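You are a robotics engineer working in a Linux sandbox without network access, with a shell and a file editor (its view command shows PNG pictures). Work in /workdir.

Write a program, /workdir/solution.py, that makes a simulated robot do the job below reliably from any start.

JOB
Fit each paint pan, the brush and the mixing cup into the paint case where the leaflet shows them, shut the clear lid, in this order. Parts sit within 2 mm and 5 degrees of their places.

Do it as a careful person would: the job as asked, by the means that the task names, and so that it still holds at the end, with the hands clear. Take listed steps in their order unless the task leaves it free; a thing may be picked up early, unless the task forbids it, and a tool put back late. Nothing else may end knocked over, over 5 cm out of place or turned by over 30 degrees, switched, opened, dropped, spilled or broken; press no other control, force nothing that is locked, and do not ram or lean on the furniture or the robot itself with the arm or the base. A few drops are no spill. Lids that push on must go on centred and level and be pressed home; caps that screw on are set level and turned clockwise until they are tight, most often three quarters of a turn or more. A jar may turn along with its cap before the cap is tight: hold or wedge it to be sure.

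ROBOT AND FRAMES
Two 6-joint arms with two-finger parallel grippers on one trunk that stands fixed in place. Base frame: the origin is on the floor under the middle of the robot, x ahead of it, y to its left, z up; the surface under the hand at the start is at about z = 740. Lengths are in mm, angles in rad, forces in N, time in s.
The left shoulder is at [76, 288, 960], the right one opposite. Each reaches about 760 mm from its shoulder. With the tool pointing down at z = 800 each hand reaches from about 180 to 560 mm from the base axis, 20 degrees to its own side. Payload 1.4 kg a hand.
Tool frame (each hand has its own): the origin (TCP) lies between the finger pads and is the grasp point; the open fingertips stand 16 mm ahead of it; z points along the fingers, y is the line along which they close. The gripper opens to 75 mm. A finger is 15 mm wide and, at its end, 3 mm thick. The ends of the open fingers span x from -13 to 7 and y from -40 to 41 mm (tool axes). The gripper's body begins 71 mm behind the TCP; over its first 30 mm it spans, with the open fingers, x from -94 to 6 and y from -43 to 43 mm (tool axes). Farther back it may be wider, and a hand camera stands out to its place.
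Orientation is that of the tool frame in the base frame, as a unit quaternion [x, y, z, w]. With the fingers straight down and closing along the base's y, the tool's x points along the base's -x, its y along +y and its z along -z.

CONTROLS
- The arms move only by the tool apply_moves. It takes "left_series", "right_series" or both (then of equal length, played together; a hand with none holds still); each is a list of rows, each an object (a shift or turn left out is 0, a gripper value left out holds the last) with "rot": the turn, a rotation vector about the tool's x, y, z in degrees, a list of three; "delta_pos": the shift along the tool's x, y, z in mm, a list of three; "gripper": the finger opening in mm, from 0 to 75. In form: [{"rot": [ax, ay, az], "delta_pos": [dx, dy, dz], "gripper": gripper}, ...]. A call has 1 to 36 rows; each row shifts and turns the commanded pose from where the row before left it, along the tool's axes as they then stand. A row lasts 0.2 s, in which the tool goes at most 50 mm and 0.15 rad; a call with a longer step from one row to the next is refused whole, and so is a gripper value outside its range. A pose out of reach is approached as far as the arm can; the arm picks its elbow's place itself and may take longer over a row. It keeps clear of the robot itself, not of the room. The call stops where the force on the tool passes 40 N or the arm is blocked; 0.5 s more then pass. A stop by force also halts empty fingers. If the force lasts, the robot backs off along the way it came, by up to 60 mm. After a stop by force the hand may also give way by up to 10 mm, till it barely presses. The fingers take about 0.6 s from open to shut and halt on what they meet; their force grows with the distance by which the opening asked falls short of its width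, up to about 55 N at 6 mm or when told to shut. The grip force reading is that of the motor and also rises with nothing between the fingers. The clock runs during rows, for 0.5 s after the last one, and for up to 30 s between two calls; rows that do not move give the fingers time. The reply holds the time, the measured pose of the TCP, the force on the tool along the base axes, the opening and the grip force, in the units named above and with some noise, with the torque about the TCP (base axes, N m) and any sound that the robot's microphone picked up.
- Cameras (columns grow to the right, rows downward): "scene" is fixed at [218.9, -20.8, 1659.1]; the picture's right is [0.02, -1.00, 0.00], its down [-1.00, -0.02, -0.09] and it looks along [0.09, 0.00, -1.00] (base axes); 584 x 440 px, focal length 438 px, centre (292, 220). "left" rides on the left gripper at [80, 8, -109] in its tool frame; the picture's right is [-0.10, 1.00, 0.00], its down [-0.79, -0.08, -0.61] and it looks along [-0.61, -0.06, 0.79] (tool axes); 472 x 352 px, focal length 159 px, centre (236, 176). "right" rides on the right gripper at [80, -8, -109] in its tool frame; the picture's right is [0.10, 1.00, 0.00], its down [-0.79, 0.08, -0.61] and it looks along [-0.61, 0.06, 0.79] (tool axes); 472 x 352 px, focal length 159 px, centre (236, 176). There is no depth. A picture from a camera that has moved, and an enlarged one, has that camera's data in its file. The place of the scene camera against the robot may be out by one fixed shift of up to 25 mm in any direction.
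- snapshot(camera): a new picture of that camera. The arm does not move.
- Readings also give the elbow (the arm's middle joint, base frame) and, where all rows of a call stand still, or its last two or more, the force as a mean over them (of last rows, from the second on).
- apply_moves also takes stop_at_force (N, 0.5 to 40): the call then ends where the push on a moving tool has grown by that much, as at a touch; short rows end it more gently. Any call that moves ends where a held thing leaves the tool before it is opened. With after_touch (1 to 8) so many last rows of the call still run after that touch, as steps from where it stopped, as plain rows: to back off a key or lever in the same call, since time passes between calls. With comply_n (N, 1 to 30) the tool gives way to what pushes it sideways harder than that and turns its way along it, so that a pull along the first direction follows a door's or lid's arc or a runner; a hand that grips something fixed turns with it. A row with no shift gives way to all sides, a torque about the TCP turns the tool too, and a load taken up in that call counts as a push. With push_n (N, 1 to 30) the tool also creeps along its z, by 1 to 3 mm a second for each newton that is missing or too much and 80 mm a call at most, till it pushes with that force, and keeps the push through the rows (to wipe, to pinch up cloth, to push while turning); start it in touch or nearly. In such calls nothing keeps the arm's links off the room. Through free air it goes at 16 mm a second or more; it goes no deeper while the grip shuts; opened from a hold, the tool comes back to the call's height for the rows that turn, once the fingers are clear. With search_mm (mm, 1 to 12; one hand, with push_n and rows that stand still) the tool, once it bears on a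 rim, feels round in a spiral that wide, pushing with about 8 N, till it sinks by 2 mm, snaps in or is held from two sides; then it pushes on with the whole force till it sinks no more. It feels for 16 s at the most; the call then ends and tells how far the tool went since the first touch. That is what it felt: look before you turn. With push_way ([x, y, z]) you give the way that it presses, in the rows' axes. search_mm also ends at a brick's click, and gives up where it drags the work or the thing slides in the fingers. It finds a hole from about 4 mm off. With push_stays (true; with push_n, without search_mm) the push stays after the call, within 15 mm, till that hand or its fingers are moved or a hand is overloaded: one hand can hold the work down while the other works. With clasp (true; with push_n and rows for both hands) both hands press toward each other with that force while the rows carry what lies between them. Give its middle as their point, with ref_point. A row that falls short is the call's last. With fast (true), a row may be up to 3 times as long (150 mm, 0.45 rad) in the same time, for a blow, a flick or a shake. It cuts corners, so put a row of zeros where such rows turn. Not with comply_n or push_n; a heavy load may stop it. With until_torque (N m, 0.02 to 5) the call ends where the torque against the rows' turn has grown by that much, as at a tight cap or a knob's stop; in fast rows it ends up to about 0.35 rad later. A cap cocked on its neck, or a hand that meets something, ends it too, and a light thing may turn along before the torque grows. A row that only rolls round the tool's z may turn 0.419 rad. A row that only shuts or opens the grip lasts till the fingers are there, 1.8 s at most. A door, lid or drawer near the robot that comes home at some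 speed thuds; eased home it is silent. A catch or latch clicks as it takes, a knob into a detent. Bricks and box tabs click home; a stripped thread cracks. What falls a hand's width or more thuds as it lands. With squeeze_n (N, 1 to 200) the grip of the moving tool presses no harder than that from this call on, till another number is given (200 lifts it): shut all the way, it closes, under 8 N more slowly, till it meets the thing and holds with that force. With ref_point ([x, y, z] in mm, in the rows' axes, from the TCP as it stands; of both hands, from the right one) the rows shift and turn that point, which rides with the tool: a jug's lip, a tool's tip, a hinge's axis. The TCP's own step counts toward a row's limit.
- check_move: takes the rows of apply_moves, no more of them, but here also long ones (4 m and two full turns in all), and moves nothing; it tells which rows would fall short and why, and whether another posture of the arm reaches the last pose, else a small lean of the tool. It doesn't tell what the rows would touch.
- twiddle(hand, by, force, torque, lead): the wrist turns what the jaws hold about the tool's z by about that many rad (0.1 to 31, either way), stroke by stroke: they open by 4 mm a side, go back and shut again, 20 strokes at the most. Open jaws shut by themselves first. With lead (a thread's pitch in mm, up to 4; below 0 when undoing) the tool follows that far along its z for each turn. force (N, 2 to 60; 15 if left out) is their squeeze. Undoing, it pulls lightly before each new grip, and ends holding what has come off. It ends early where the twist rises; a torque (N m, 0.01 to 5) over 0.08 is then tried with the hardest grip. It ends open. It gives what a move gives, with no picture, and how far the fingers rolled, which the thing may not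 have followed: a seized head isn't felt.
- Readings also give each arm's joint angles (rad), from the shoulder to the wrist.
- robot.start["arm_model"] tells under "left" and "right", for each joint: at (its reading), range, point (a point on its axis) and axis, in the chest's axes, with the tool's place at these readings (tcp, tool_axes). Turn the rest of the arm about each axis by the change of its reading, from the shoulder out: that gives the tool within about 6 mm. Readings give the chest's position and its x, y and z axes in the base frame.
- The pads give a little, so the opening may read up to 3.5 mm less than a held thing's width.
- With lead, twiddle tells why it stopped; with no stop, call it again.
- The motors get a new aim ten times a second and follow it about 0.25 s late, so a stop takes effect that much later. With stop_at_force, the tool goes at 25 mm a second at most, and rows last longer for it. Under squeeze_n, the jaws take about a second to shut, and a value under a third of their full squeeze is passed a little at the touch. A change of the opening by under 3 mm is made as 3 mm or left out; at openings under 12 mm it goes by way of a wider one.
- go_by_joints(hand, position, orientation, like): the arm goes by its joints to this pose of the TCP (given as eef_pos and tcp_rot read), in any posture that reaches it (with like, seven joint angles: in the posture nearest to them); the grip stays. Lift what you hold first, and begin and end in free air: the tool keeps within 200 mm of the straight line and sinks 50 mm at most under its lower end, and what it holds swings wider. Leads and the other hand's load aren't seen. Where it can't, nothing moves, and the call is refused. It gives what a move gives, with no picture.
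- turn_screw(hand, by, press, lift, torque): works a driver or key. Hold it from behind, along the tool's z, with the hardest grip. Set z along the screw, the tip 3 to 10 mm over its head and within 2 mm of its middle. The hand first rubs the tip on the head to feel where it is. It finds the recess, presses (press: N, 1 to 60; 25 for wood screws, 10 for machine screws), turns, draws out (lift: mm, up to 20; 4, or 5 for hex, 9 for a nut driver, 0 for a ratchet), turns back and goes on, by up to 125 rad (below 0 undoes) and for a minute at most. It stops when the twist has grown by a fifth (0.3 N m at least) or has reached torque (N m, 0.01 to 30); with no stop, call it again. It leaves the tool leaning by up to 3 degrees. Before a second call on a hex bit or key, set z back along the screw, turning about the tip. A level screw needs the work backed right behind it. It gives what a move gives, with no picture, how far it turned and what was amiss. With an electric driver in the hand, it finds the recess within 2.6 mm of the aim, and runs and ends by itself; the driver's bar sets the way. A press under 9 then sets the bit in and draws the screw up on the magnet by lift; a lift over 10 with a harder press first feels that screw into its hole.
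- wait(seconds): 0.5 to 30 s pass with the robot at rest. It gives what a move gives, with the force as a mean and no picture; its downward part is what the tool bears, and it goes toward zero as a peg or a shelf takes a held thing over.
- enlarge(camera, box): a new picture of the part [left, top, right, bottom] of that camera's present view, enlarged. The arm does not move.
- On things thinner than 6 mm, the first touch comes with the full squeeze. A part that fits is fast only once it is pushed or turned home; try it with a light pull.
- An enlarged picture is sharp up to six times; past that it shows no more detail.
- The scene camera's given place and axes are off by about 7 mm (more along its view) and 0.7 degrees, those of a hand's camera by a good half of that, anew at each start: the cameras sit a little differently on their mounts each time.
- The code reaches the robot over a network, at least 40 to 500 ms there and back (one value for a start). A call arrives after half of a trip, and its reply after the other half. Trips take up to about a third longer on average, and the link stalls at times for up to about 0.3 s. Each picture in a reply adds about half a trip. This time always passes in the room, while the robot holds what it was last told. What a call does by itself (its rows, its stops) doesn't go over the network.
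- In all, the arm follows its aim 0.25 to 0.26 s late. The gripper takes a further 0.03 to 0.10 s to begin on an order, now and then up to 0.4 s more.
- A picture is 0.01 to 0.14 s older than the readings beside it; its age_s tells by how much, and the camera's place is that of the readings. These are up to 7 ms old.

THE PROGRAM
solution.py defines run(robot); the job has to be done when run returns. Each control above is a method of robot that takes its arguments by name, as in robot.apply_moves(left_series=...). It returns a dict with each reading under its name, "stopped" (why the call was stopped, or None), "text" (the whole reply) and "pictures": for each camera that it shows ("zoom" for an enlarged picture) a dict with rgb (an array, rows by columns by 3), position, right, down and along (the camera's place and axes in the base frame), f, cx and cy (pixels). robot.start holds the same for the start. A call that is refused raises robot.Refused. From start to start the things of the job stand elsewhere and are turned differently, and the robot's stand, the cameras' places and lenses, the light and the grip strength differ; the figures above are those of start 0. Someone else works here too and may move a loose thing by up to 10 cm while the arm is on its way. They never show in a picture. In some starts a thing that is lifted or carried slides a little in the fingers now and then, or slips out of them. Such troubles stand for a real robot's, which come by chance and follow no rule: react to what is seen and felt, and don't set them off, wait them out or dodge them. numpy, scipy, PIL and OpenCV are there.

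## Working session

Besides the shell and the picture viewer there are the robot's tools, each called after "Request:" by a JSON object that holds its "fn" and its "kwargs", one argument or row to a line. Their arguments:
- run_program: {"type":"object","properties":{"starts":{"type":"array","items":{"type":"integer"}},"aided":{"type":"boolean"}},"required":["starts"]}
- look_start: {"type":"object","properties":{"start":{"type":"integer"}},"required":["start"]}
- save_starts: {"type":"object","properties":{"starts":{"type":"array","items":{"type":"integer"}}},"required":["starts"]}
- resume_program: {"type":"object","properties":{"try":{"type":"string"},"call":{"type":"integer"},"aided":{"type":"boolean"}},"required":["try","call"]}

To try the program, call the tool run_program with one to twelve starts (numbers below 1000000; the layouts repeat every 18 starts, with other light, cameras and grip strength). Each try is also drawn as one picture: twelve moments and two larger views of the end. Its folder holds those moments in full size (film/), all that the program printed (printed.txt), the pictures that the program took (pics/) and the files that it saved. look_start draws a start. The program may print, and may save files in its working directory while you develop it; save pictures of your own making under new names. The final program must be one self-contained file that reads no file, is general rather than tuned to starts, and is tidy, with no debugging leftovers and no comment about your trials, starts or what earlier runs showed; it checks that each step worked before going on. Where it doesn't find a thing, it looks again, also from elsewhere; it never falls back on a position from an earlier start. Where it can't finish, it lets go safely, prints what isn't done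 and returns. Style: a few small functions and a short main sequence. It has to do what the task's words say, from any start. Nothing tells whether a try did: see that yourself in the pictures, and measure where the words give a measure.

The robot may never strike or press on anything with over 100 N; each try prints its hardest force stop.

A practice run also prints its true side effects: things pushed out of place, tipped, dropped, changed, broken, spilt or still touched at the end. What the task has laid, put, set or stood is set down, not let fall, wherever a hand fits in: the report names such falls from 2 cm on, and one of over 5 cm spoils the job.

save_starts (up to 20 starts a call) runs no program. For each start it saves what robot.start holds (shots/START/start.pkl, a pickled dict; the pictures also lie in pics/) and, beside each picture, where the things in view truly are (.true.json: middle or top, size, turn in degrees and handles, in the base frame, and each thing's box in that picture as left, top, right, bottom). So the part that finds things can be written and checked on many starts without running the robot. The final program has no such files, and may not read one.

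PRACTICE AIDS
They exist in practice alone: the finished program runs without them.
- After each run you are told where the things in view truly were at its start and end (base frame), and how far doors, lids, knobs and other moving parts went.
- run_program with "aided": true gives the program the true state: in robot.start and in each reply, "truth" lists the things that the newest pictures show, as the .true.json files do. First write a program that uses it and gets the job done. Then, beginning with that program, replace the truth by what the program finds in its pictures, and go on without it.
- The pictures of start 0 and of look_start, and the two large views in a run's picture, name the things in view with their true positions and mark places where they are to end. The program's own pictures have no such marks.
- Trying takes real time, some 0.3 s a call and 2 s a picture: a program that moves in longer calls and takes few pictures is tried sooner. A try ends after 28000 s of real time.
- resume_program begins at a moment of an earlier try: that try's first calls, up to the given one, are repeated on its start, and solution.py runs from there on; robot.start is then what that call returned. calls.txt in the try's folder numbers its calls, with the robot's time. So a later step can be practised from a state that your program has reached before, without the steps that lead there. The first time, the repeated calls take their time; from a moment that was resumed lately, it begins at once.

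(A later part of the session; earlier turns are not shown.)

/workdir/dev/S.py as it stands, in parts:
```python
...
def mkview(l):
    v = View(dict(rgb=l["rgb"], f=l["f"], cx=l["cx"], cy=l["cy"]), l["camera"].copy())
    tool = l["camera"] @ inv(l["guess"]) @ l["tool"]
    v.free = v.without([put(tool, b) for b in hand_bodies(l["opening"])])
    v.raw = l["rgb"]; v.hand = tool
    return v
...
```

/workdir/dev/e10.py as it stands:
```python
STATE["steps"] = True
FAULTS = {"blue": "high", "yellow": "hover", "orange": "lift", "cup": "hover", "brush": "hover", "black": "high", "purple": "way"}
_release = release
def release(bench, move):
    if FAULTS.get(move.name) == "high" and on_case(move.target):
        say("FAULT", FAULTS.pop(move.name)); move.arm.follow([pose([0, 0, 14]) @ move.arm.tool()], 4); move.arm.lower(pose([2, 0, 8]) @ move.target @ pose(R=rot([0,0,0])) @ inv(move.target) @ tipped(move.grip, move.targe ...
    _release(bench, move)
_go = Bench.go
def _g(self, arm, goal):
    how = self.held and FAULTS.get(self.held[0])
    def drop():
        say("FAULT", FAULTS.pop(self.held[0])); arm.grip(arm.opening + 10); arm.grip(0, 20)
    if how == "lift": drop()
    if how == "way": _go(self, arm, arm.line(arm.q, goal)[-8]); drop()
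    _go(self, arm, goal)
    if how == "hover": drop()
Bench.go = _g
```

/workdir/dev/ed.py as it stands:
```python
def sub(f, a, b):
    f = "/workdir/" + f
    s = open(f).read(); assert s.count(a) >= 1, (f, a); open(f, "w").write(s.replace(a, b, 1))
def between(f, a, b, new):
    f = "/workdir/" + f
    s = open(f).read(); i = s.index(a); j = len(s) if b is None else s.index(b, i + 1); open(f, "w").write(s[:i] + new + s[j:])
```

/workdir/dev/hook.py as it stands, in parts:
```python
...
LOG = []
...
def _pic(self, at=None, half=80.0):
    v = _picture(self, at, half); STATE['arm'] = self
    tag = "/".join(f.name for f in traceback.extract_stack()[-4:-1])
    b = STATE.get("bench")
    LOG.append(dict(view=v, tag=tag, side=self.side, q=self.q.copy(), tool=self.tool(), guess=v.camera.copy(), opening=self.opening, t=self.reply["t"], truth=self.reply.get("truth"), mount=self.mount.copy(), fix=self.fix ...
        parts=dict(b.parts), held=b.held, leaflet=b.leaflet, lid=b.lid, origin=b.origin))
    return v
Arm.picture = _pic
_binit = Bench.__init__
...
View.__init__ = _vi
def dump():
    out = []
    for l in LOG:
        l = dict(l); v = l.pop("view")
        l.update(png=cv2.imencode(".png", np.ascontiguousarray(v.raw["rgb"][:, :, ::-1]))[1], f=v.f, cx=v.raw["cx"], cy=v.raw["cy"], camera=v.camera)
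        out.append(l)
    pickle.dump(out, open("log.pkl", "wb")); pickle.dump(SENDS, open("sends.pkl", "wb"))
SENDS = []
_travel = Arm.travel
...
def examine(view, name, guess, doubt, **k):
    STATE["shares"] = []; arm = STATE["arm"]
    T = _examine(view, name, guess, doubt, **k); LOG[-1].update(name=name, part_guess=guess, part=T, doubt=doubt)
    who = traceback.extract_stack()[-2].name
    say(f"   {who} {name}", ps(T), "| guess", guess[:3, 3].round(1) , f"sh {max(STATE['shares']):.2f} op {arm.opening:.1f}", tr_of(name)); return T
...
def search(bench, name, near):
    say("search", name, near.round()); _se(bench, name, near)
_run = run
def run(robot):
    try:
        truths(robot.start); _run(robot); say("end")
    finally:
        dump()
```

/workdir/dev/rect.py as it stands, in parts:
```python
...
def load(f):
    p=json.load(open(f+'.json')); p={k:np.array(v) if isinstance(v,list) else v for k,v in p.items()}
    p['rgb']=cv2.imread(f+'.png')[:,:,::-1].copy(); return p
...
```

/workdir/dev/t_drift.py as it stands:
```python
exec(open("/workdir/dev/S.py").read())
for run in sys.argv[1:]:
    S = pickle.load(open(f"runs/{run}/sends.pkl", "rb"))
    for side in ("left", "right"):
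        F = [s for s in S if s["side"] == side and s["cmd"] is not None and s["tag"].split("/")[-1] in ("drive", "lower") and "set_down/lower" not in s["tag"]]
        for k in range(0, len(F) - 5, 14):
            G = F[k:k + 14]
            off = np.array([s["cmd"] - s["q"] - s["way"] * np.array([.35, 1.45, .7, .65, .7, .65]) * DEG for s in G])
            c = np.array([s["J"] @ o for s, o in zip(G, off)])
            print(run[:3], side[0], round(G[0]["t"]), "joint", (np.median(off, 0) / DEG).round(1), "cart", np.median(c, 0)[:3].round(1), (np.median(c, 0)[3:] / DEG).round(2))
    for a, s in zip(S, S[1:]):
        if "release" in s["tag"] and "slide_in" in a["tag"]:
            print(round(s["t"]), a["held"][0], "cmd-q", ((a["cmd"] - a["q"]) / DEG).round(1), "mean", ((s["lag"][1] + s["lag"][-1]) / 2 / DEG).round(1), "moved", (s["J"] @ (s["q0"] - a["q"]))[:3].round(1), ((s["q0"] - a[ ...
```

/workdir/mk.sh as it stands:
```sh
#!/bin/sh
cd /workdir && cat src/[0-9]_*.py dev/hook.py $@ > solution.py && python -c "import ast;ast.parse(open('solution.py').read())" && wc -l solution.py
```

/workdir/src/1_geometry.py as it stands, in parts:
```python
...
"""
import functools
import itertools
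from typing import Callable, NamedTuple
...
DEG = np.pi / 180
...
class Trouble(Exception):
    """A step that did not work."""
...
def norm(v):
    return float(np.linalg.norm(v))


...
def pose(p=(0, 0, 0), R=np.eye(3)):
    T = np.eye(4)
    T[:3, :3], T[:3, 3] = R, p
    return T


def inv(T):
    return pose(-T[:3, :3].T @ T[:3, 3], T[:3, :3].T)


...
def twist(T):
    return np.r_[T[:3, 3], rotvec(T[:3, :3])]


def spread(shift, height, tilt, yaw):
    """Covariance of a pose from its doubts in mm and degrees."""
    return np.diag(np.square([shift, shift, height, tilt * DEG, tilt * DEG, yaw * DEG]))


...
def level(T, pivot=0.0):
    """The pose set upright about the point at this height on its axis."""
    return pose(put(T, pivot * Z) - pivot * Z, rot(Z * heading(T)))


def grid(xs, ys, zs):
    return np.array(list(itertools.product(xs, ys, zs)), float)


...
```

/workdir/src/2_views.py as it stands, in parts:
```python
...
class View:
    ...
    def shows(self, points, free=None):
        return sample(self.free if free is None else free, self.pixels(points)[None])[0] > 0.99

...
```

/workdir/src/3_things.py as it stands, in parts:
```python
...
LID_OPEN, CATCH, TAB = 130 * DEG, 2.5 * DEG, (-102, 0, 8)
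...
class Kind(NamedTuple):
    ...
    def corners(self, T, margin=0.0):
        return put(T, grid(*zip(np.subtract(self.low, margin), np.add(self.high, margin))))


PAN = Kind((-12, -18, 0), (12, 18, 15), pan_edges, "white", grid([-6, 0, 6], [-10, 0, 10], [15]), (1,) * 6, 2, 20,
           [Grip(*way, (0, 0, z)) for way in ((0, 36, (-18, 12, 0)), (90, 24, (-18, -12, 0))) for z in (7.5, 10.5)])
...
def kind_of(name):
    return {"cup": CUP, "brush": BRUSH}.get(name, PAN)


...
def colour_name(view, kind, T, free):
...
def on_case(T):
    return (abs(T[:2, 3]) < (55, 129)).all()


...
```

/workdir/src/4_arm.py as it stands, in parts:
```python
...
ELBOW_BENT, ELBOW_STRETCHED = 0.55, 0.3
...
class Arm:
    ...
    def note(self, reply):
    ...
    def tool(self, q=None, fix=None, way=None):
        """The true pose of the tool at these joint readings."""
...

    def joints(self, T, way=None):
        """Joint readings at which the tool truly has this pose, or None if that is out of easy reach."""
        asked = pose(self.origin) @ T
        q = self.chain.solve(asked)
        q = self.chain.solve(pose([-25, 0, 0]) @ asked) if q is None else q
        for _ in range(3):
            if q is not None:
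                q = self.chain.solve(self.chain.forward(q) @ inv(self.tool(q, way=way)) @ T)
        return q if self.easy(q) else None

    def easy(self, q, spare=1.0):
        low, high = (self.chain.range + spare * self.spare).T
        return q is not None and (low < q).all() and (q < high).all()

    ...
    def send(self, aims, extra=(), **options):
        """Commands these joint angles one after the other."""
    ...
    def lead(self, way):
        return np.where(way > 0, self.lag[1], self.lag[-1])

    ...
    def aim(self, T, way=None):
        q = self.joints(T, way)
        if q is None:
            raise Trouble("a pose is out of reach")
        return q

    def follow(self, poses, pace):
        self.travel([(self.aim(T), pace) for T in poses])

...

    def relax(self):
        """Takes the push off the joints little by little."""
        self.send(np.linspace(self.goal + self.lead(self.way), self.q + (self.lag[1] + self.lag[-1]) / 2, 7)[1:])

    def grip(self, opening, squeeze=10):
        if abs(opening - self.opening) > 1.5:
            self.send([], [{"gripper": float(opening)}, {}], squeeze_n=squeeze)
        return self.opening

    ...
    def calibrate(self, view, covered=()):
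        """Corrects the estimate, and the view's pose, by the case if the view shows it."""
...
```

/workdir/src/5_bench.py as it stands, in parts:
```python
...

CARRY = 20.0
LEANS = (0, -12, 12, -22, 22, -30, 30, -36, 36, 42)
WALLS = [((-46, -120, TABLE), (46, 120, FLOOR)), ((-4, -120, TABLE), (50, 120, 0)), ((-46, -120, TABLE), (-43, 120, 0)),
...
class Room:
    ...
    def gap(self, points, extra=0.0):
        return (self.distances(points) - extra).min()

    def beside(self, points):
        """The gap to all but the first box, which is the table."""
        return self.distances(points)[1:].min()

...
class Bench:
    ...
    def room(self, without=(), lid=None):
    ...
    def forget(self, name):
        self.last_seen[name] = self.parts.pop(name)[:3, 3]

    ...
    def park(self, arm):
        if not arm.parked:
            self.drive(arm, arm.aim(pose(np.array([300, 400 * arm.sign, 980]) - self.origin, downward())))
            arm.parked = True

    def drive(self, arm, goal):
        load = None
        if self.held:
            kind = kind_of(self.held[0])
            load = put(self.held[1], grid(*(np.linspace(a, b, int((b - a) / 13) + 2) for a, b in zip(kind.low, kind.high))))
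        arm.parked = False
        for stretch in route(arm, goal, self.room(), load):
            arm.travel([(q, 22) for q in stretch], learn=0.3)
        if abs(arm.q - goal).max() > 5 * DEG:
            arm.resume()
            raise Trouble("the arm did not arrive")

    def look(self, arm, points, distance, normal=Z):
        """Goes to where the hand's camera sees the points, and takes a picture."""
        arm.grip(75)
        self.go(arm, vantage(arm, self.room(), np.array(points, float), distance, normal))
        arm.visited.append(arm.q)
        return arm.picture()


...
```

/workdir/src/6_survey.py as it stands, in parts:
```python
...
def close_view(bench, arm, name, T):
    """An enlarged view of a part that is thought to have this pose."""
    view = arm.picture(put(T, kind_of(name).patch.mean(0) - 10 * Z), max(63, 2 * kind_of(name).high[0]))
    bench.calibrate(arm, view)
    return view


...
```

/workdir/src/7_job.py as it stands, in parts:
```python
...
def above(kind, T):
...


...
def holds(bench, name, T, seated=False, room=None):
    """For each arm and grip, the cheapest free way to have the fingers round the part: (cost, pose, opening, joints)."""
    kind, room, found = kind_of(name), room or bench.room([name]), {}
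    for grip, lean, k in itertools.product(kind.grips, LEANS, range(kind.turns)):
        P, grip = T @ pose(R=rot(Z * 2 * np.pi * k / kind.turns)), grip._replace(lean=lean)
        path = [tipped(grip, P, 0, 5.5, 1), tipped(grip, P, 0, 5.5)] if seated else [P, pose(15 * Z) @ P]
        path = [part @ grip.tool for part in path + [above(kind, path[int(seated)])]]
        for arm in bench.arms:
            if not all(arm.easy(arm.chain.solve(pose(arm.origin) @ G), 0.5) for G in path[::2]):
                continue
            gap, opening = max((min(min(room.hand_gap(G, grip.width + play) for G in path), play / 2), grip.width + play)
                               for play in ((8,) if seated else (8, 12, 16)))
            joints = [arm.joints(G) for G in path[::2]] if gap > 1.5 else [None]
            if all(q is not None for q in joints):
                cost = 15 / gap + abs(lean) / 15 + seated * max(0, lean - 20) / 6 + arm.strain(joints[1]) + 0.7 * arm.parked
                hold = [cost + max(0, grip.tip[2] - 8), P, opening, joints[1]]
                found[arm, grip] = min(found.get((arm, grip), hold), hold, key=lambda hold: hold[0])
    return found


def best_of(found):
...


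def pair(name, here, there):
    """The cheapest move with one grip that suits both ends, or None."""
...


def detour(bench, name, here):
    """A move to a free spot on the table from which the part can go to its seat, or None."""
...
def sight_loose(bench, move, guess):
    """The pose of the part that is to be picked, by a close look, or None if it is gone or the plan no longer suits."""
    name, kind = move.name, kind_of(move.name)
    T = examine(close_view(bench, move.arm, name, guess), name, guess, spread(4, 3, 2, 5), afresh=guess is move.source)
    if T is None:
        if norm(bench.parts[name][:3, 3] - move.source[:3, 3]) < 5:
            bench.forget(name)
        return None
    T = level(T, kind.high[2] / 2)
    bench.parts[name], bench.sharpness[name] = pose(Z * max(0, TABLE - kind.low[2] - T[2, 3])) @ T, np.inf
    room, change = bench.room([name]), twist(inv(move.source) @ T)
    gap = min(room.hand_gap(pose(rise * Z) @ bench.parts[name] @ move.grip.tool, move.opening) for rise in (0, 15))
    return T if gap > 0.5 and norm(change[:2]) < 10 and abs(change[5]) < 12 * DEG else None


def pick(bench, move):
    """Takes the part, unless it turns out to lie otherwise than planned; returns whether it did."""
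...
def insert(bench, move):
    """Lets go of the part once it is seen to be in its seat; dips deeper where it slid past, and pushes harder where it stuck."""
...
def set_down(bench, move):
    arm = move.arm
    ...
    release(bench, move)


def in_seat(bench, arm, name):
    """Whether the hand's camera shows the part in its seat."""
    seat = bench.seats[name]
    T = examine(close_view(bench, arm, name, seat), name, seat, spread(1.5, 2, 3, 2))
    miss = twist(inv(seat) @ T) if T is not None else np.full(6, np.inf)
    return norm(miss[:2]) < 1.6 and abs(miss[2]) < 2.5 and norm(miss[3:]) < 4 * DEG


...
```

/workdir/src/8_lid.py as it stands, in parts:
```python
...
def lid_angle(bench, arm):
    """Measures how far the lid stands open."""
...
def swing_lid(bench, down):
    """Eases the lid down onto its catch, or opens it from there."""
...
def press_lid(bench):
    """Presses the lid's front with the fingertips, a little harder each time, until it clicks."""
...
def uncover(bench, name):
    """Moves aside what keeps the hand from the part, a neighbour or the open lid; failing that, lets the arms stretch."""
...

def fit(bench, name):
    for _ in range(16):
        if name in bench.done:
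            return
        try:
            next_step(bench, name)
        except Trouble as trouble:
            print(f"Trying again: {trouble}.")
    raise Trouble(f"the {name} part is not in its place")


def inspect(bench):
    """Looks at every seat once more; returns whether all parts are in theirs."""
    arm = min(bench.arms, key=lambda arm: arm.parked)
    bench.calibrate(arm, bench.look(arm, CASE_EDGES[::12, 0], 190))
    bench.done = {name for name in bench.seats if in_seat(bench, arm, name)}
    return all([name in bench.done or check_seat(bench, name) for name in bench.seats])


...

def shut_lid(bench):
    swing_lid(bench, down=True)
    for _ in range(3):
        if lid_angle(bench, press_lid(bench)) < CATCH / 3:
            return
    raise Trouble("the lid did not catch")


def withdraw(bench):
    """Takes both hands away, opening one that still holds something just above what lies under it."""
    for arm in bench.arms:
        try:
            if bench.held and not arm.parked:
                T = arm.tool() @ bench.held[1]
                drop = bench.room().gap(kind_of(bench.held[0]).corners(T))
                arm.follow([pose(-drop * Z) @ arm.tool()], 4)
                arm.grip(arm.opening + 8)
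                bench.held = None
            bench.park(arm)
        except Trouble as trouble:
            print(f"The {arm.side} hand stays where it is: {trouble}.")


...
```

```bash
cd /workdir && python - <<'EOF'
exec(open("dev/ed.py").read())
f="src/1_geometry.py"
sub(f,"import functools\n","import contextlib\nimport functools\n")
f="src/4_arm.py"
between(f,"    def relax(self):","    def grip(",'''    def relax(self):
        """Takes the push off the joints little by little, all but a slight one downward from the shoulder."""
        self.send(np.linspace(self.goal + self.lead(self.way), self.q + self.lead(np.eye(6)[1]), 7)[1:])

''')
sub(f,"        return np.where(way > 0, self.lag[1], self.lag[-1])","        return ((1 + way) * self.lag[1] + (1 - way) * self.lag[-1]) / 2")
sub(f,"    def joints(self, T, way=None):","    def joints(self, T, way=None, spare=1.0):")
sub(f,"        return q if self.easy(q) else None","        return q if self.easy(q, spare) else None")
sub(f,"        q = self.joints(T, way)\n","        q = self.joints(T, way, 0.4)\n")
f="src/5_bench.py"
sub(f,"""            raise Trouble("the arm did not arrive")
""","""            raise Trouble("the arm did not arrive")
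        if self.held and arm.opening < EMPTY:
            raise Trouble(f"the {self.held[0]} part has left the hand")
""")
sub(f,"CARRY = 20.0\n","CARRY, EMPTY = 20.0, 6.0\n")
f="src/7_job.py"
sub(f,"""    T = examine(close_view(bench, move.arm, name, guess), name, guess, spread(4, 3, 2, 5), afresh=guess is move.source)
""","""    doubt = spread(4, 3, 8 if on_case(guess) else 2, 5)
    T = examine(close_view(bench, move.arm, name, guess), name, guess, doubt, afresh=guess is move.source)
""")
between(f,"def in_seat(",None,'''def in_seat(bench, arm, name, leeway=1.0):
    """Whether the hand's camera shows the part in its seat; notes where it shows."""
    seat = bench.seats[name]
    T = examine(close_view(bench, arm, name, seat), name, seat, spread(1.5, 2, 3, 2))
    if T is None:
        bench.forget(name)
        return False
    miss = twist(inv(seat) @ T) / leeway
    seated = norm(miss[:2]) < 1.6 and abs(miss[2]) < 2.2 and norm(miss[3:]) < 4 * DEG
    bench.parts[name] = seat if seated else level(T, kind_of(name).high[2] / 2)
    return seated


def check_seat(bench, name):
    """Notes the part as done if it shows in its seat, from where the hand is or else from above."""
    arm, around = min(bench.arms, key=lambda arm: arm.parked), bench.seats[name][:3, 3] + grid([-30, 30], [-50, 0, 50], [0])
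    if not in_seat(bench, arm, name, 0.75):
        bench.calibrate(arm, bench.look(arm, around, 160))
        if not in_seat(bench, arm, name):
            return False
    bench.done.add(name)
    return True


def let_go(bench, arm, opening):
    """Lowers what the hand holds onto what lies under it, opens and lifts the hand."""
    if bench.held:
        name, T = bench.held[0], level(arm.tool() @ bench.held[1])
        drop = pose(-Z * bench.room().drop(kind_of(name).corners(T)))
        bench.held, bench.parts[name], bench.sharpness[name] = None, drop @ T, 0
        if arm.opening > EMPTY:
            with contextlib.suppress(Trouble):
                arm.follow([drop @ arm.tool()], 4)
    arm.grip(opening)
    arm.follow([pose(Z * np.clip(45 - arm.tool()[2, 3], 0, 36)) @ arm.tool()], 5)


def recover(bench, move):
    """After a mishap, puts back what the hand still holds, or else lets go where it is."""
    arm = move.arm
    arm.note(bench.robot.wait(seconds=1))
    if bench.held and arm.opening > EMPTY:
        with contextlib.suppress(Trouble):
            arm.follow([pose(10 * Z) @ arm.tool()], 4)
            set_down(bench, move._replace(target=move.source))
    let_go(bench, arm, move.opening)


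def carry(bench, move):
    if move is None:
        raise Trouble("no way to move a part")
    try:
        if not pick(bench, move):
            return
        if on_case(move.target):
            insert(bench, move)
        else:
            set_down(bench, move)
    except Trouble:
        recover(bench, move)
        raise
''')
f="src/5_bench.py"
sub(f,"    def beside(self",'''    def drop(self, points):
        """How far the points can sink."""
        return next(depth for depth in itertools.count() if self.gap(points - depth * Z) < 0.5)

    def beside(self''')
sub(f,"""        self.last_seen[name] = self.parts.pop(name)[:3, 3]""","""        if name in self.parts:
            self.last_seen[name] = self.parts.pop(name)[:3, 3]""")
f="src/8_lid.py"
between(f,"    for arm in bench.arms:\n        arm.spare","def fit(",'''    if bench.arms[0].spare[2, 0] == ELBOW_STRETCHED:
        bench.forget(name)
    for arm in bench.arms:
        arm.spare[2, 0] = ELBOW_STRETCHED
    raise Trouble(f"the {name} part can't be gripped where it lies")


def clear_lid_way(bench):
    """Fetches a part that the open lid would cover, or opens the lid if there is none."""
    for name, T in bench.parts.items():
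        here = name not in bench.done and T[0, 3] > 50 and holds(bench, name, T)
        if here and not holds(bench, name, T, room=bench.room([name], LID_OPEN)):
            return carry(bench, detour(bench, name, here))
    return swing_lid(bench, down=False)


def next_step(bench, name):
    """Does one thing toward getting the part into its seat; one that may lie askew on the case goes by way of the table."""
    if name in bench.parts and norm((bench.parts[name] - bench.seats[name])[:2, 3]) < 10 and check_seat(bench, name):
        return None
    if name not in bench.parts:
        return search(bench, name, bench.last_seen.get(name, np.array([90, 60, 0])))
    if bench.lid < LID_OPEN - 20 * DEG:
        return clear_lid_way(bench)
    here = holds(bench, name, bench.parts[name])
    if not here:
        return uncover(bench, name)
    there = holds(bench, name, bench.seats[name], True)
    direct = (name == "brush" or not on_case(bench.parts[name])) and pair(name, here, best_of(there))
    return carry(bench, direct or detour(bench, name, here) or pair(name, here, there))


''')
sub(f,"for _ in range(16):","for _ in range(20):")
between(f,"def withdraw(","def run(",'''def withdraw(bench):
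    for arm in sorted(bench.arms, key=lambda arm: arm.parked):
        try:
            bench.park(arm)
        except Trouble as trouble:
            print(f"The {arm.side} hand stays where it is: {trouble}.")


''')
f="dev/hook.py"
sub(f,"""origin=b.origin))
    return v""","""origin=b.origin))
    if len(LOG) > 14: pack(LOG[-15])
    return v""")
between(f,"def dump():","SENDS = []",'''def pack(l):
    if "view" in l:
        v = l.pop("view")
        l.update(png=cv2.imencode(".jpg", np.ascontiguousarray(v.raw["rgb"][:, :, ::-1]), [cv2.IMWRITE_JPEG_QUALITY, 97, cv2.IMWRITE_JPEG_SAMPLING_FACTOR, 0x111111])[1], f=v.f, cx=v.raw["cx"], cy=v.raw["cy"], camera=v.camera)
    return l
def dump():
    pickle.dump([pack(l) for l in LOG], open("log.pkl", "wb")); pickle.dump(SENDS, open("sends.pkl", "wb"))
''')
EOF
python -c "
import cv2,numpy as np
print(len(cv2.imencode('.jpg', np.zeros((9,9,3),'u1'), [cv2.IMWRITE_JPEG_QUALITY, 97, cv2.IMWRITE_JPEG_SAMPLING_FACTOR, 0x111111])[1]))"
ls -la runs/*/log.pkl | awk '{print $5, $9}'
cat > dev/t_seatcol.py <<'EOF'
exec(open("/workdir/dev/S.py").read())
import collections
c = collections.Counter()
for run in sys.argv[1:]:
    for i, l in enumerate(load("runs/" + run)):
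        if l.get("part") is None: continue
        v = mkview(l); k = kind_of(l["name"])
        if "in_seat" in l["tag"]:
            c[l["name"], colour_name(v, k, l["part"], None)] += 1
        if k is PAN and ("in_seat" in l["tag"] or "loose" in l["tag"]) and on_case(l["part"]) and l["part"][2, 2] < 0.996:
            g = level(l["part"], 7.5); T = examine(v, l["name"], g, spread(4, 3, 8, 5), afresh=True)
            print(i + 1, l["name"], None if T is None else (level(T, 7.5)[:3, 3].round(1), (T[:2, 2] / DEG).round()), end=" | ")
print(c)
EOF
python dev/t_seatcol.py 022_start17 | sed 's/array//g; s/  */ /g'
```

```text
636
7017511 runs/004_start0/log.pkl
20518113 runs/005_start1/log.pkl
6119171 runs/009_start0/log.pkl
3720836 runs/012_start0/log.pkl
8389117 runs/013_start0/log.pkl
6430005 runs/013_start17/log.pkl
30093556 runs/014_start10/log.pkl
28049305 runs/015_start10/log.pkl
4168390 runs/015_start2/log.pkl
34223890 runs/016_start10/log.pkl
18974730 runs/016_start2/log.pkl
33332826 runs/017_start2/log.pkl
26370443 runs/017_start4/log.pkl
33585981 runs/018_start0/log.pkl
25248061 runs/019_start10/log.pkl
82728414 runs/022_start17/log.pkl
46 orange (([21.1, 70.1, -3.3]), ([-12., 1.])) | 48 orange (([20.8, 70.4, -3.4]), ([-12., -0.])) | 50 orange (([21.1, 70.4, -3.4]), ([-12., -1.])) | 51 orange (([21.1, 70.6, -3.1]), ([-12., -0.])) | 52 orange (([21.1, 70.8, -3.1]), ([-12., -0.])) | 53 orange (([21.1, 71.2, -2.9]), ([-12., -0.])) | 136 black (([ 21.9, -97.8, -3.4]), ([ -0., -20.])) | 138 black (([ 19.9, -96.5, -3.8]), ([ -0., -20.])) | 147 black (([ 20.1, -98.5, -5.4]), ([ 0., -20.])) | 149 black (([ 19.7, -97.1, -3.4]), ([ 1., -20.])) | 194 black (([ 20.6, -99.7, -5.4]), ([ 0., -20.])) | 200 black (([ 18.9, -96.8, -5.5]), ([ 0., -16.])) | 202 black (([ 19.8, -98.7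, -4.4]), ([ -0., -15.])) | 219 black (([ 19.6, -99. , -4. ]), ([ -0., -15.])) | 221 black (([ 19.6, -99.3, -4. ]), ([ -0., -15.])) | 226 black (([ 19.8, -98.6, -4.5]), ([ 0., -16.])) | 228 black (([ 23.3, -100.3, -4.6]), ([ -0., -15.])) | 233 black (([ 20.2, -98.9, -5.2]), ([ -0., -16.])) | 238 black (([ 19.5, -98.9, -4.2]), ([ 1., -16.])) | 240 black (([ 19.8, -99.1, -3.9]), ([ -0., -15.])) | 245 black (([ 19.5, -99.4, -5.2]), ([ -0., -16.])) | 262 black (([ 20.1, -98.6, -4.6]), ([ 1., -16.])) | 264 black (([ 19.2, -99.1, -3.4]), ([ 1., -15.])) | 283 black (([ 20.5, -98.3, -5.2]), ([ 0., -15.])) | 285 black (([ 19.4, -99.1, -3.3]), ([ 1., -15.])) | 293 black (([ 19.9, -99.6, -3.5]), ([ 0., -15.])) | 295 black (([ 20.1, -99.1, -3.6]), ([ -1., -15.])) | 300 black (([ 19.9, -98.5, -4.5]), ([ 0., -15.])) | 302 black (([ 19.9, -99.2, -3.7]), ([ -1., -14.])) | 319 black (([ 20.3, -102.9, -5.3]), ([ 0., -16.])) | 321 black (([ 21.8, -100.9, -4.3]), ([ 0., -15.])) | 324 black (([ 20.7, -99.4, -3.6]), ([ -0., -16.])) | 326 black (([ 19.6, -98.9, -4.1]), ([ 0., -15.])) | Counter({('black', 'black'): 30, ('orange', 'orange'): 3, ('red', 'red'): 1, ('yellow', 'yellow'): 1, ('green', 'green'): 1, ('blue', 'blue'): 1, ('purple', 'purple'): 1, ('brown', 'brown'): 1})
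```

```bash
cd /workdir && python dev/t_seatcol.py 017_start2 017_start4 018_start0 019_start10 | sed 's/array//g; s/  */ /g' | tail -c 600; python - <<'EOF'
exec(open("dev/ed.py").read())
f="src/8_lid.py"
between(f,"def fit(","def inspect(",'''def persist(step, finished, times, complaint):
    """Repeats a step, through mishaps, until its work is finished."""
    for _ in range(times):
        if finished():
            return
        try:
            step()
        except Trouble as trouble:
            print(f"Trying again: {trouble}.")
    if not finished():
        raise Trouble(complaint)


''')
sub(f,"            fit(bench, name)\n","""            persist(lambda: next_step(bench, name), lambda: name in bench.done, 20, f"the {name} part is not in its place")
""")
between(f,"def shut_lid(","def withdraw(",'''def shut_lid(bench):
    step = lambda: swing_lid(bench, down=True) if bench.lid > 3 * CATCH else lid_angle(bench, press_lid(bench))
    persist(step, lambda: bench.lid < CATCH / 3, 6, "the lid did not catch")


''')
EOF
grep -n "lid " runs/01[789]_*/printed.txt | cut -c1-80
```

```text
Counter({('red', 'red'): 8, ('orange', 'orange'): 8, ('yellow', 'yellow'): 8, ('green', 'green'): 8, ('blue', 'blue'): 8, ('purple', 'purple'): 8, ('brown', 'brown'): 8, ('black', 'black'): 8, ('brush', 'red'): 8, ('cup', 'cup'): 8})
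runs/017_start2/printed.txt:186:[914s #125] lid 1.8 [2.5]
runs/017_start2/printed.txt:188:[945s #128] lid -0.5 [-0.0]
runs/017_start2/printed.txt:189:Done: all parts are in their places and the lid 
runs/017_start4/printed.txt:177:[847s #114] lid 2.3 [2.6]
runs/017_start4/printed.txt:178:[881s #116] lid -0.3 [-0.0]
runs/017_start4/printed.txt:179:Done: all parts are in their places and the lid 
runs/018_start0/printed.txt:8:[126s #16] lid 2.0 [2.5]
runs/018_start0/printed.txt:27:[286s #31] lid 128.7 [130.0]
runs/018_start0/printed.txt:243:[1120s #151] lid 1.9 [2.5]
runs/018_start0/printed.txt:244:[1144s #153] lid -0.4 [-0.0]
runs/018_start0/printed.txt:245:Done: all parts are in their places and the lid 
runs/018_start17/printed.txt:703:[2703s #449] lid 2.1 [2.6]
runs/018_start17/printed.txt:705:[2734s #453] lid -0.6 [-0.0]
runs/018_start17/printed.txt:706:Done: all parts are in their places and the lid
runs/019_start10/printed.txt:171:[711s #109] lid 2.0 [2.6]
runs/019_start10/printed.txt:172:[737s #111] lid -0.3 [-0.0]
runs/019_start10/printed.txt:173:Done: all parts are in their places and the lid
```

```bash
cd /workdir && rm -f runs/00*/log.pkl runs/01[0-6]*/log.pkl && rm -rf runs/022*/pics && sed -i 's/if how == "hover": drop()/if how == "hover" and on_case(arm.tool()): drop()/' dev/e10.py && ./mk.sh dev/e10.py && python -m pyflakes solution.py 2>/dev/null | head
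```

```text
1591 solution.py
```

Request:
{"fn": "run_program", "kwargs": {
  "starts": [17,8],
  "aided": true
}}

```text
start 17: the program ran to its end; ended at 1837 s after 729 calls; force stops 0; side effects: none; picture: runs/023_start17/film.png
truly, at the start (base frame, mm): red paint pan middle [633.0, -203.0, 747.0], turned 163.0 degrees; orange paint pan middle [415.0, 197.0, 747.0], turned -80.0 degrees; yellow paint pan middle [486.0, -123.0, 747.0], turned 175.0 degrees; green paint pan middle [602.0, 303.0, 747.0], turned 25.0 degrees; blue paint pan middle [429.0, 371.0, 747.0], turned 100.0 degrees; purple paint pan middle [389.0, 3.0, 747.0], turned -86.0 degrees; brown paint pan middle [518.0, 291.0, 747.0], turned 49.0 degrees; black paint pan middle [481.0, 165.0, 747.0], turned 45.0 degrees; paint brush middle [428.0, 283.0, 746.0], turned -35.0 degrees; mixing cup middle [718.0, -247.0, 748.0], turned 65.0 degrees; clear lid middle [651.0, 100.0, 787.0], turned to 130.0 degrees (shut 0.0, open 130.0); paint case middle [565.0, 100.0, 749.0], turned -90.0 degrees
truly, at the end (base frame, mm): red paint pan middle [585.0, 199.0, 756.0], turned -90.0 degrees; orange paint pan middle [585.0, 171.0, 756.0], turned 90.0 degrees; yellow paint pan middle [585.0, 143.0, 756.0], turned 90.0 degrees; green paint pan middle [585.0, 115.0, 756.0], turned -90.0 degrees; blue paint pan middle [584.0, 86.0, 756.0], turned -90.0 degrees; purple paint pan middle [585.0, 59.0, 756.0], turned 90.0 degrees; brown paint pan middle [585.0, 31.0, 756.0], turned 90.0 degrees; black paint pan middle [585.0, 2.0, 756.0], turned 90.0 degrees; paint brush middle [542.0, 128.0, 758.0], turned -90.0 degrees; mixing cup middle [542.0, 14.0, 757.0], turned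 122.0 degrees; clear lid middle [564.0, 100.0, 765.0], turned to -0.0 degrees (shut 0.0, open 130.0)
truly, parts that move: clear lid turns from 0 (shut) to 130 (open) degrees: 130 at the start, -0 to 130 on the way, -0 at the end
up None | guess [-21.5 -84.6  16.9] sh 0.17 op 0.0 true [-24. -86.  -7.] yaw 122.0 tilt 0.0
Trying again: the cup part does not show in the hand.
[1725s #254]    in_seat cup [-22.6 -85.8  -7. ] yaw -0.0 tilt [-2.5 -1.4] | guess [-23.  -86.   -6.5] sh 0.88 op 47.7 true [-24. -86.  -7.] yaw 122.0 tilt 0.0
[1732s #256]   cal right False [ 0.  0. -0.  0.  0.  0.]
[1732s #256]    in_seat red [19.5 98.3 -6.8] yaw 90.3 tilt [ 0.5 -0.1] | guess [20.  98.  -6.5] sh 1.00 op 74.6 true [20. 99. -7.] yaw -90.0 tilt 0.0
[1732s #257]   cal right False [ 0.  0. -0.  0.  0.  0.]
[1732s #257]    in_seat orange [19.1 69.2 -6.5] yaw 90.2 tilt [0.6 1.1] | guess [20.  70.  -6.5] sh 0.97 op 74.6 true [20. 71. -7.] yaw 90.0 tilt 0.0
[1732s #258]   cal right False [ 0.  0. -0.  0.  0.  0.]
[1732s #258]    in_seat yellow [20.5 42.7 -7.8] yaw 89.9 tilt [0.2 0.6] | guess [20.  42.  -6.5] sh 1.00 op 74.6 true [20. 43. -7.] yaw 90.0 tilt 0.0
[1732s #259]   cal right False [ 0.  0. -0.  0.  0.  0.]
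[1732s #259]    in_seat green [20.4 14.6 -7.7] yaw 90.0 tilt [0.3 0.2] | guess [20.  14.  -6.5] sh 1.00 op 74.6 true [20. 15. -7.] yaw -90.0 tilt 0.0
[1732s #260]   cal right False [ 0.  0. -0.  0.  0.  0.]
[1732s #260]    in_seat blue [ 20.1 -13.8  -7.7] yaw 90.1 tilt [0.3 0. ] | guess [ 20.  -14.   -6.5] sh 1.00 op 74.6 true [ 19. -14.  -7.] yaw -90.0 tilt 0.0
[1732s #261]   cal right False [ 0.  0. -0.  0.  0.  0.]
[1732s #261]    in_seat purple [ 20.  -41.7  -7.4] yaw 90.2 tilt [ 0.6 -0.1] | guess [ 20.  -42.   -6.5] sh 1.00 op 74.6 true [ 20. -41.  -7.] yaw 90.0 tilt 0.0
[1732s #262]   cal right False [ 0.  0. -0.  0.  0.  0.]
[1732s #262]    in_seat brown [ 19.9 -69.8  -7.4] yaw 90.2 tilt [ 0.8 -0.4] | guess [ 20.  -70.   -6.5] sh 1.00 op 74.6 true [ 20. -69.  -7.] yaw 90.0 tilt 0.0
[1732s #263]   cal right False [ 0.  0. -0.  0.  0.  0.]
[1732s #263]    in_seat black [ 19.3 -98.2  -7.1] yaw 90.1 tilt [0.9 0.1] | guess [ 20.  -98.   -6.5] sh 1.00 op 74.6 true [ 19. -98.  -7.] yaw 90.0 tilt 0.0
[1732s #264]    in_seat brush [-22.6  29.5   1.7] yaw -90.9 tilt [0.  0.6] | guess [-23.  28.   2.] sh 0.91 op 74.6 true [-23.  28.  -6.] yaw -90.0 tilt 34.0
[1732s #265]    in_seat cup [-23.6 -86.4  -6.2] yaw 0.0 tilt [-3.2  0.8] | guess [-23.  -86.   -6.5] sh 0.89 op 74.6 true [-24. -86.  -7.] yaw 122.0 tilt 0.0
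[1789s #268]   cal left False [ 0. -0. -0.  0.  0.  0.]
[1796s #270] lid 2.0 [2.6]
[1829s #272] lid -0.5 [-0.0]
Done: all parts are in their places and the lid is shut.
[1837s #272] end

start 8: the program ran to its end; ended at 1274 s after 491 calls; force stops 0; side effects: none; picture: runs/023_start8/film.png
truly, at the start (base frame, mm): red paint pan middle [471.0, -209.0, 747.0], turned -151.0 degrees; orange paint pan middle [340.0, 222.0, 747.0], turned -85.0 degrees; yellow paint pan middle [367.0, -271.0, 747.0], turned -174.0 degrees; green paint pan middle [225.0, 319.0, 747.0], turned -36.0 degrees; blue paint pan middle [348.0, 454.0, 747.0], turned -120.0 degrees; purple paint pan middle [224.0, 64.0, 747.0], turned 0.0 degrees; brown paint pan middle [210.0, 220.0, 747.0], turned -40.0 degrees; black paint pan middle [326.0, 363.0, 747.0], turned -90.0 degrees; paint brush middle [440.0, 293.0, 746.0], turned -60.0 degrees; mixing cup middle [289.0, -169.0, 748.0], turned 97.0 degrees; clear lid middle [501.0, 50.0, 787.0], turned to 130.0 degrees (shut 0.0, open 130.0); paint case middle [415.0, 50.0, 749.0], turned -90.0 degrees; leaflet middle [646.0, 99.0, 873.0], turned -91.0 degrees
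truly, at the end (base frame, mm): red paint pan middle [434.0, 149.0, 756.0], turned 90.0 degrees; orange paint pan middle [434.0, 120.0, 756.0], turned -90.0 degrees; yellow paint pan middle [434.0, 92.0, 756.0], turned 90.0 degrees; green paint pan middle [434.0, 64.0, 756.0], turned 90.0 degrees; blue paint pan middle [435.0, 37.0, 756.0], turned 91.0 degrees; purple paint pan middle [434.0, 9.0, 756.0], turned 90.0 degrees; brown paint pan middle [434.0, -19.0, 756.0], turned 90.0 degrees; black paint pan middle [435.0, -47.0, 756.0], turned 90.0 degrees; paint brush middle [392.0, 78.0, 758.0], turned -90.0 degrees; mixing cup middle [391.0, -35.0, 757.0], turned 57.0 degrees; clear lid middle [414.0, 51.0, 765.0], turned to -0.0 degrees (shut 0.0, open 130.0); paint case middle [415.0, 51.0, 749.0], turned -90.0 degrees
truly, parts that move: clear lid turns from 0 (shut) to 130 (open) degrees: 130 at the start, -0 to 130 on the way, -0 at the end
7  -16. ] sh 0.98 op 48.2 true [-125. -220.  -16.] yaw 97.0 tilt 0.0
[1140s #140]        lower want [-125.  -218.5    7.5] got [-125.7 -217.2    7.7] F [1.2, 0.3, 3.2]
[1140s #141]    sight_loose cup [-125.  -217.8  -15.7] yaw 39.9 tilt [-0.8  0.3] | guess [-125.  -218.5  -16. ] sh 1.00 op 48.2 true [-125. -220.  -16.] yaw 97.0 tilt 0.0
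[1151s #141] FAULT hover
[1157s #143]    sight_held cup None | guess [-21.3 -86.7  19.8] sh 0.44 op 0.0 true [-23. -86.  -7.] yaw 57.0 tilt 0.0
Trying again: the cup part does not show in the hand.
[1162s #144]    in_seat cup [-23.6 -86.2  -6.6] yaw -0.0 tilt [-2.7 -0.8] | guess [-23.  -86.   -6.5] sh 0.89 op 48.0 true [-23. -86.  -7.] yaw 57.0 tilt 0.0
[1180s #146]   cal right False [ 0.  0. -0.  0.  0.  0.]
[1180s #146]    in_seat red [20.2 97.8 -5.8] yaw 89.6 tilt [-0.5  0.5] | guess [20.  98.  -6.5] sh 1.00 op 75.0 true [20. 98. -7.] yaw 90.0 tilt 0.0
[1180s #147]    in_seat orange [19.8 69.  -6. ] yaw 89.8 tilt [-0.3  0.5] | guess [20.  70.  -6.5] sh 1.00 op 75.0 true [20. 69. -7.] yaw -90.0 tilt 0.0
[1180s #148]    in_seat yellow [19.9 41.2 -6. ] yaw 90.0 tilt [-0.4  0.4] | guess [20.  42.  -6.5] sh 1.00 op 75.0 true [20. 41. -7.] yaw 90.0 tilt 0.0
[1180s #149]    in_seat green [19.8 13.5 -5.9] yaw 89.9 tilt [-0.4  0.1] | guess [20.  14.  -6.5] sh 1.00 op 75.0 true [20. 14. -7.] yaw 90.0 tilt 0.0
[1180s #150]    in_seat blue [ 19.8 -13.9  -6. ] yaw 90.7 tilt [ 0.3 -0.5] | guess [ 20.  -14.   -6.5] sh 1.00 op 75.0 true [ 20. -14.  -7.] yaw 91.0 tilt 0.0
[1180s #151]    in_seat purple [ 19.6 -42.1  -6.1] yaw 89.8 tilt [0.2 0.4] | guess [ 20.  -42.   -6.5] sh 1.00 op 75.0 true [ 20. -42.  -7.] yaw 90.0 tilt 0.0
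[1180s #152]   cal right False [ 0. -0.  0.  0.  0.  0.]
[1180s #152]    in_seat brown [ 19.6 -69.7  -6.4] yaw 90.0 tilt [-0.3 -0.2] | guess [ 20.  -70.   -6.5] sh 1.00 op 75.0 true [ 20. -70.  -7.] yaw 90.0 tilt 0.0
[1180s #153]    in_seat black [ 20.  -97.6  -6.3] yaw 90.0 tilt [-0.2 -0.4] | guess [ 20.  -98.   -6.5] sh 1.00 op 75.0 true [ 20. -98.  -7.] yaw 90.0 tilt 0.0
[1180s #154]    in_seat brush [-22.9  27.5   2.3] yaw -90.1 tilt [-0.  -0.2] | guess [-23.  28.   2.] sh 1.00 op 75.0 true [-22.  27.  -5.] yaw -90.0 tilt 11.0
[1180s #155]    in_seat cup [-23.2 -85.6  -6. ] yaw -0.0 tilt [-0.3 -0.1] | guess [-23.  -86.   -6.5] sh 0.86 op 75.0 true [-23. -86.  -7.] yaw 57.0 tilt 0.0
[1238s #158] lid 2.1 [2.6]
[1263s #160] lid -0.5 [-0.0]
Done: all parts are in their places and the lid is shut.
[1274s #160] end
```

```bash
cd /workdir; cat > dev/brief.sh <<'EOF'
#!/bin/sh
# one-line-per-event digest
for r in "$@"; do echo "== $r"; grep -E "MOVE|Try|Gave|Done|search|FAULT|Error|sight_held|in_seat|\] lid" runs/$r/printed.txt | awk '
/MOVE/{printf "\n%s %s %s %s l%s t%s %s:", $1, $4, substr($5,1,1), $6, $9, $11, ($0 ~ /-> \[[^]]*-1[06]\.\]/) ? "stage" : ""; next}
/sight_held/{printf " h"; next} /in_seat/{printf " s"; next} /FAULT/{printf " FAULT"; next} /search/{printf " search"; next} /\] lid/{printf " lid %s", $4; next}
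{printf " <%s>", $0} END{print ""}'; done
EOF
chmod +x dev/brief.sh; dev/brief.sh 023_start17 023_start8; python dev/t_drift.py 023_start17 023_start8 | grep moved | sed -e 's/cmd-q.*moved//; s/  */ /g' | cut -d']' -f1 | tr '\n' ';'
```

```text
== 023_start17

[90s red r w36 l30 t7.5 stage:
[143s red l w24 l30 t7.5 : h h s
[199s orange l w36 l0 t7.5 : FAULT <Trying again: the orange part has left the hand.> s s
[255s orange l w36 l30 t7.5 stage:
[284s orange l w36 l0 t7.5 : h h s
[342s yellow r w36 l12 t7.5 stage:
[390s yellow l w36 l22 t7.5 : FAULT h h s s search s s search s s search s s search s s search s s search s s <Trying again: the yellow part can't be gripped where it lies.> s s
[620s yellow l w36 l36 t10.5 stage: search s s <Trying again: the yellow part can't be gripped where it lies.> search s s
[668s yellow l w24 l22 t10.5 stage: <Trying again: the grip missed the yellow part.> s s <Trying again: the yellow part can't be gripped where it lies.> search s s
[734s yellow l w24 l22 t10.5 stage:
[780s yellow l w36 l22 t7.5 : h h h h s
[855s green l w36 l30 t7.5 : h h s
[918s blue l w36 l-22 t7.5 : h h FAULT s
[989s purple l w36 l36 t7.5 : FAULT <Trying again: the purple part has left the hand.> s s search
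[1049s purple l w24 l22 t7.5 stage:
[1103s purple l w36 l36 t7.5 : h h h h s
[1184s brown l w24 l30 t10.5 : h h s
[1236s black l w24 l36 t10.5 : h h FAULT s s <Trying again: the black part can't be gripped where it lies.> search s s
[1327s black l w24 l42 t10.5 stage:
[1375s black l w24 l36 t10.5 : h h s s
[1426s brush l w12 l12 t-4 : FAULT h h <Trying again: the brush part has left the hand.> s s
[1492s brush l w12 l12 t-4 : h h s s
[1549s brush l w12 l12 t-4 : h h s
[1589s cup r w32 l42 t7.5 stage: <Trying again: the right arm was stopped: stopped in row 11 (right hand): the held thing left the tool; the commanded pose is now the measured one.> <Trying again: the cup part can't be gripped where it lies.> search
[1645s cup r w32 l42 t7.5 stage:
[1693s cup r w32 l22 t7.5 : FAULT h <Trying again: the cup part does not show in the hand.> s s s s s s s s s s s lid 2.0 lid -0.5 <Done: all parts are in their places and the lid is shut.>
== 023_start8

[84s red r w24 l0 t7.5 stage:
[148s red l w24 l22 t7.5 : h h s
[217s orange l w36 l0 t7.5 : FAULT <Trying again: the orange part has left the hand.> s s
[266s orange l w36 l0 t7.5 stage:
[282s orange l w36 l0 t7.5 : h h s
[327s yellow r w36 l0 t7.5 stage:
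[371s yellow l w36 l0 t7.5 : FAULT h <Trying again: the yellow part does not show in the hand.> s s
[436s yellow l w36 l0 t7.5 stage:
[476s yellow l w36 l0 t7.5 : h h s
[514s green l w36 l-30 t7.5 stage:
[561s green l w36 l0 t7.5 : h h s
[617s blue l w36 l0 t7.5 : h h FAULT s
[680s purple l w24 l0 t7.5 stage: FAULT <Trying again: the purple part has left the hand.>
[727s purple l w36 l0 t7.5 :
[742s purple l w36 l0 t7.5 : h h s
[782s brown l w36 l-36 t7.5 stage:
[828s brown l w36 l0 t7.5 : h h s
[892s black l w36 l12 t7.5 : h h FAULT s s
[977s black r w36 l12 t7.5 stage:
[1029s black r w36 l12 t7.5 : h h s
[1071s brush l w12 l0 t-4 : FAULT h <Trying again: the brush part does not show in the hand.> s
[1115s cup r w32 l0 t7.5 : FAULT h <Trying again: the cup part does not show in the hand.> s s s s s s s s s s s lid 2.1 lid -0.5 <Done: all parts are in their places and the lid is shut.>
199 red [0.4 0.8 0.2;342 orange [1.7 0.1 0.5;457 yellow [ 0.1 1. -0.3;855 yellow [2. 0.5 1.5;918 green [2.1 0.8 1.7;980 blue [0. 0. 0.;1184 purple [2.4 0.8 1.5;1236 brown [ 0.5 -1.2 -1.1;1285 black [0. 0. 0.;1418 black [ 0.7 -2. -0.8;1539 brush [ 0.2 0.5 -0.2;1589 brush [ 0.1 0.8 -0. ;217 red [-0.2 1.9 0.5;327 orange [2. 0.3 0.3;514 yellow [ 2.5 -0.4 0.4;617 green [ 2.2 -0.7 0.2;672 blue [0. 0. 0.;782 purple [ 0.4 -0.2 -0. ;892 brown [ 2.8 -0.5 0.6;960 black [0. 0. 0.;1071 black [-0.7 0.4 -0.7;
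```

```bash
cd /workdir && ls src && wc -l src/* && cat mk.sh
```

```text
1_geometry.py
2_views.py
3_things.py
4_arm.py
5_bench.py
6_survey.py
7_job.py
8_lid.py
  142 src/1_geometry.py
  121 src/2_views.py
  255 src/3_things.py
  248 src/4_arm.py
  188 src/5_bench.py
   85 src/6_survey.py
  249 src/7_job.py
  182 src/8_lid.py
 1470 total
#!/bin/sh
cd /workdir && cat src/[0-9]_*.py dev/hook.py $@ > solution.py && python -c "import ast;ast.parse(open('solution.py').read())" && wc -l solution.py
```

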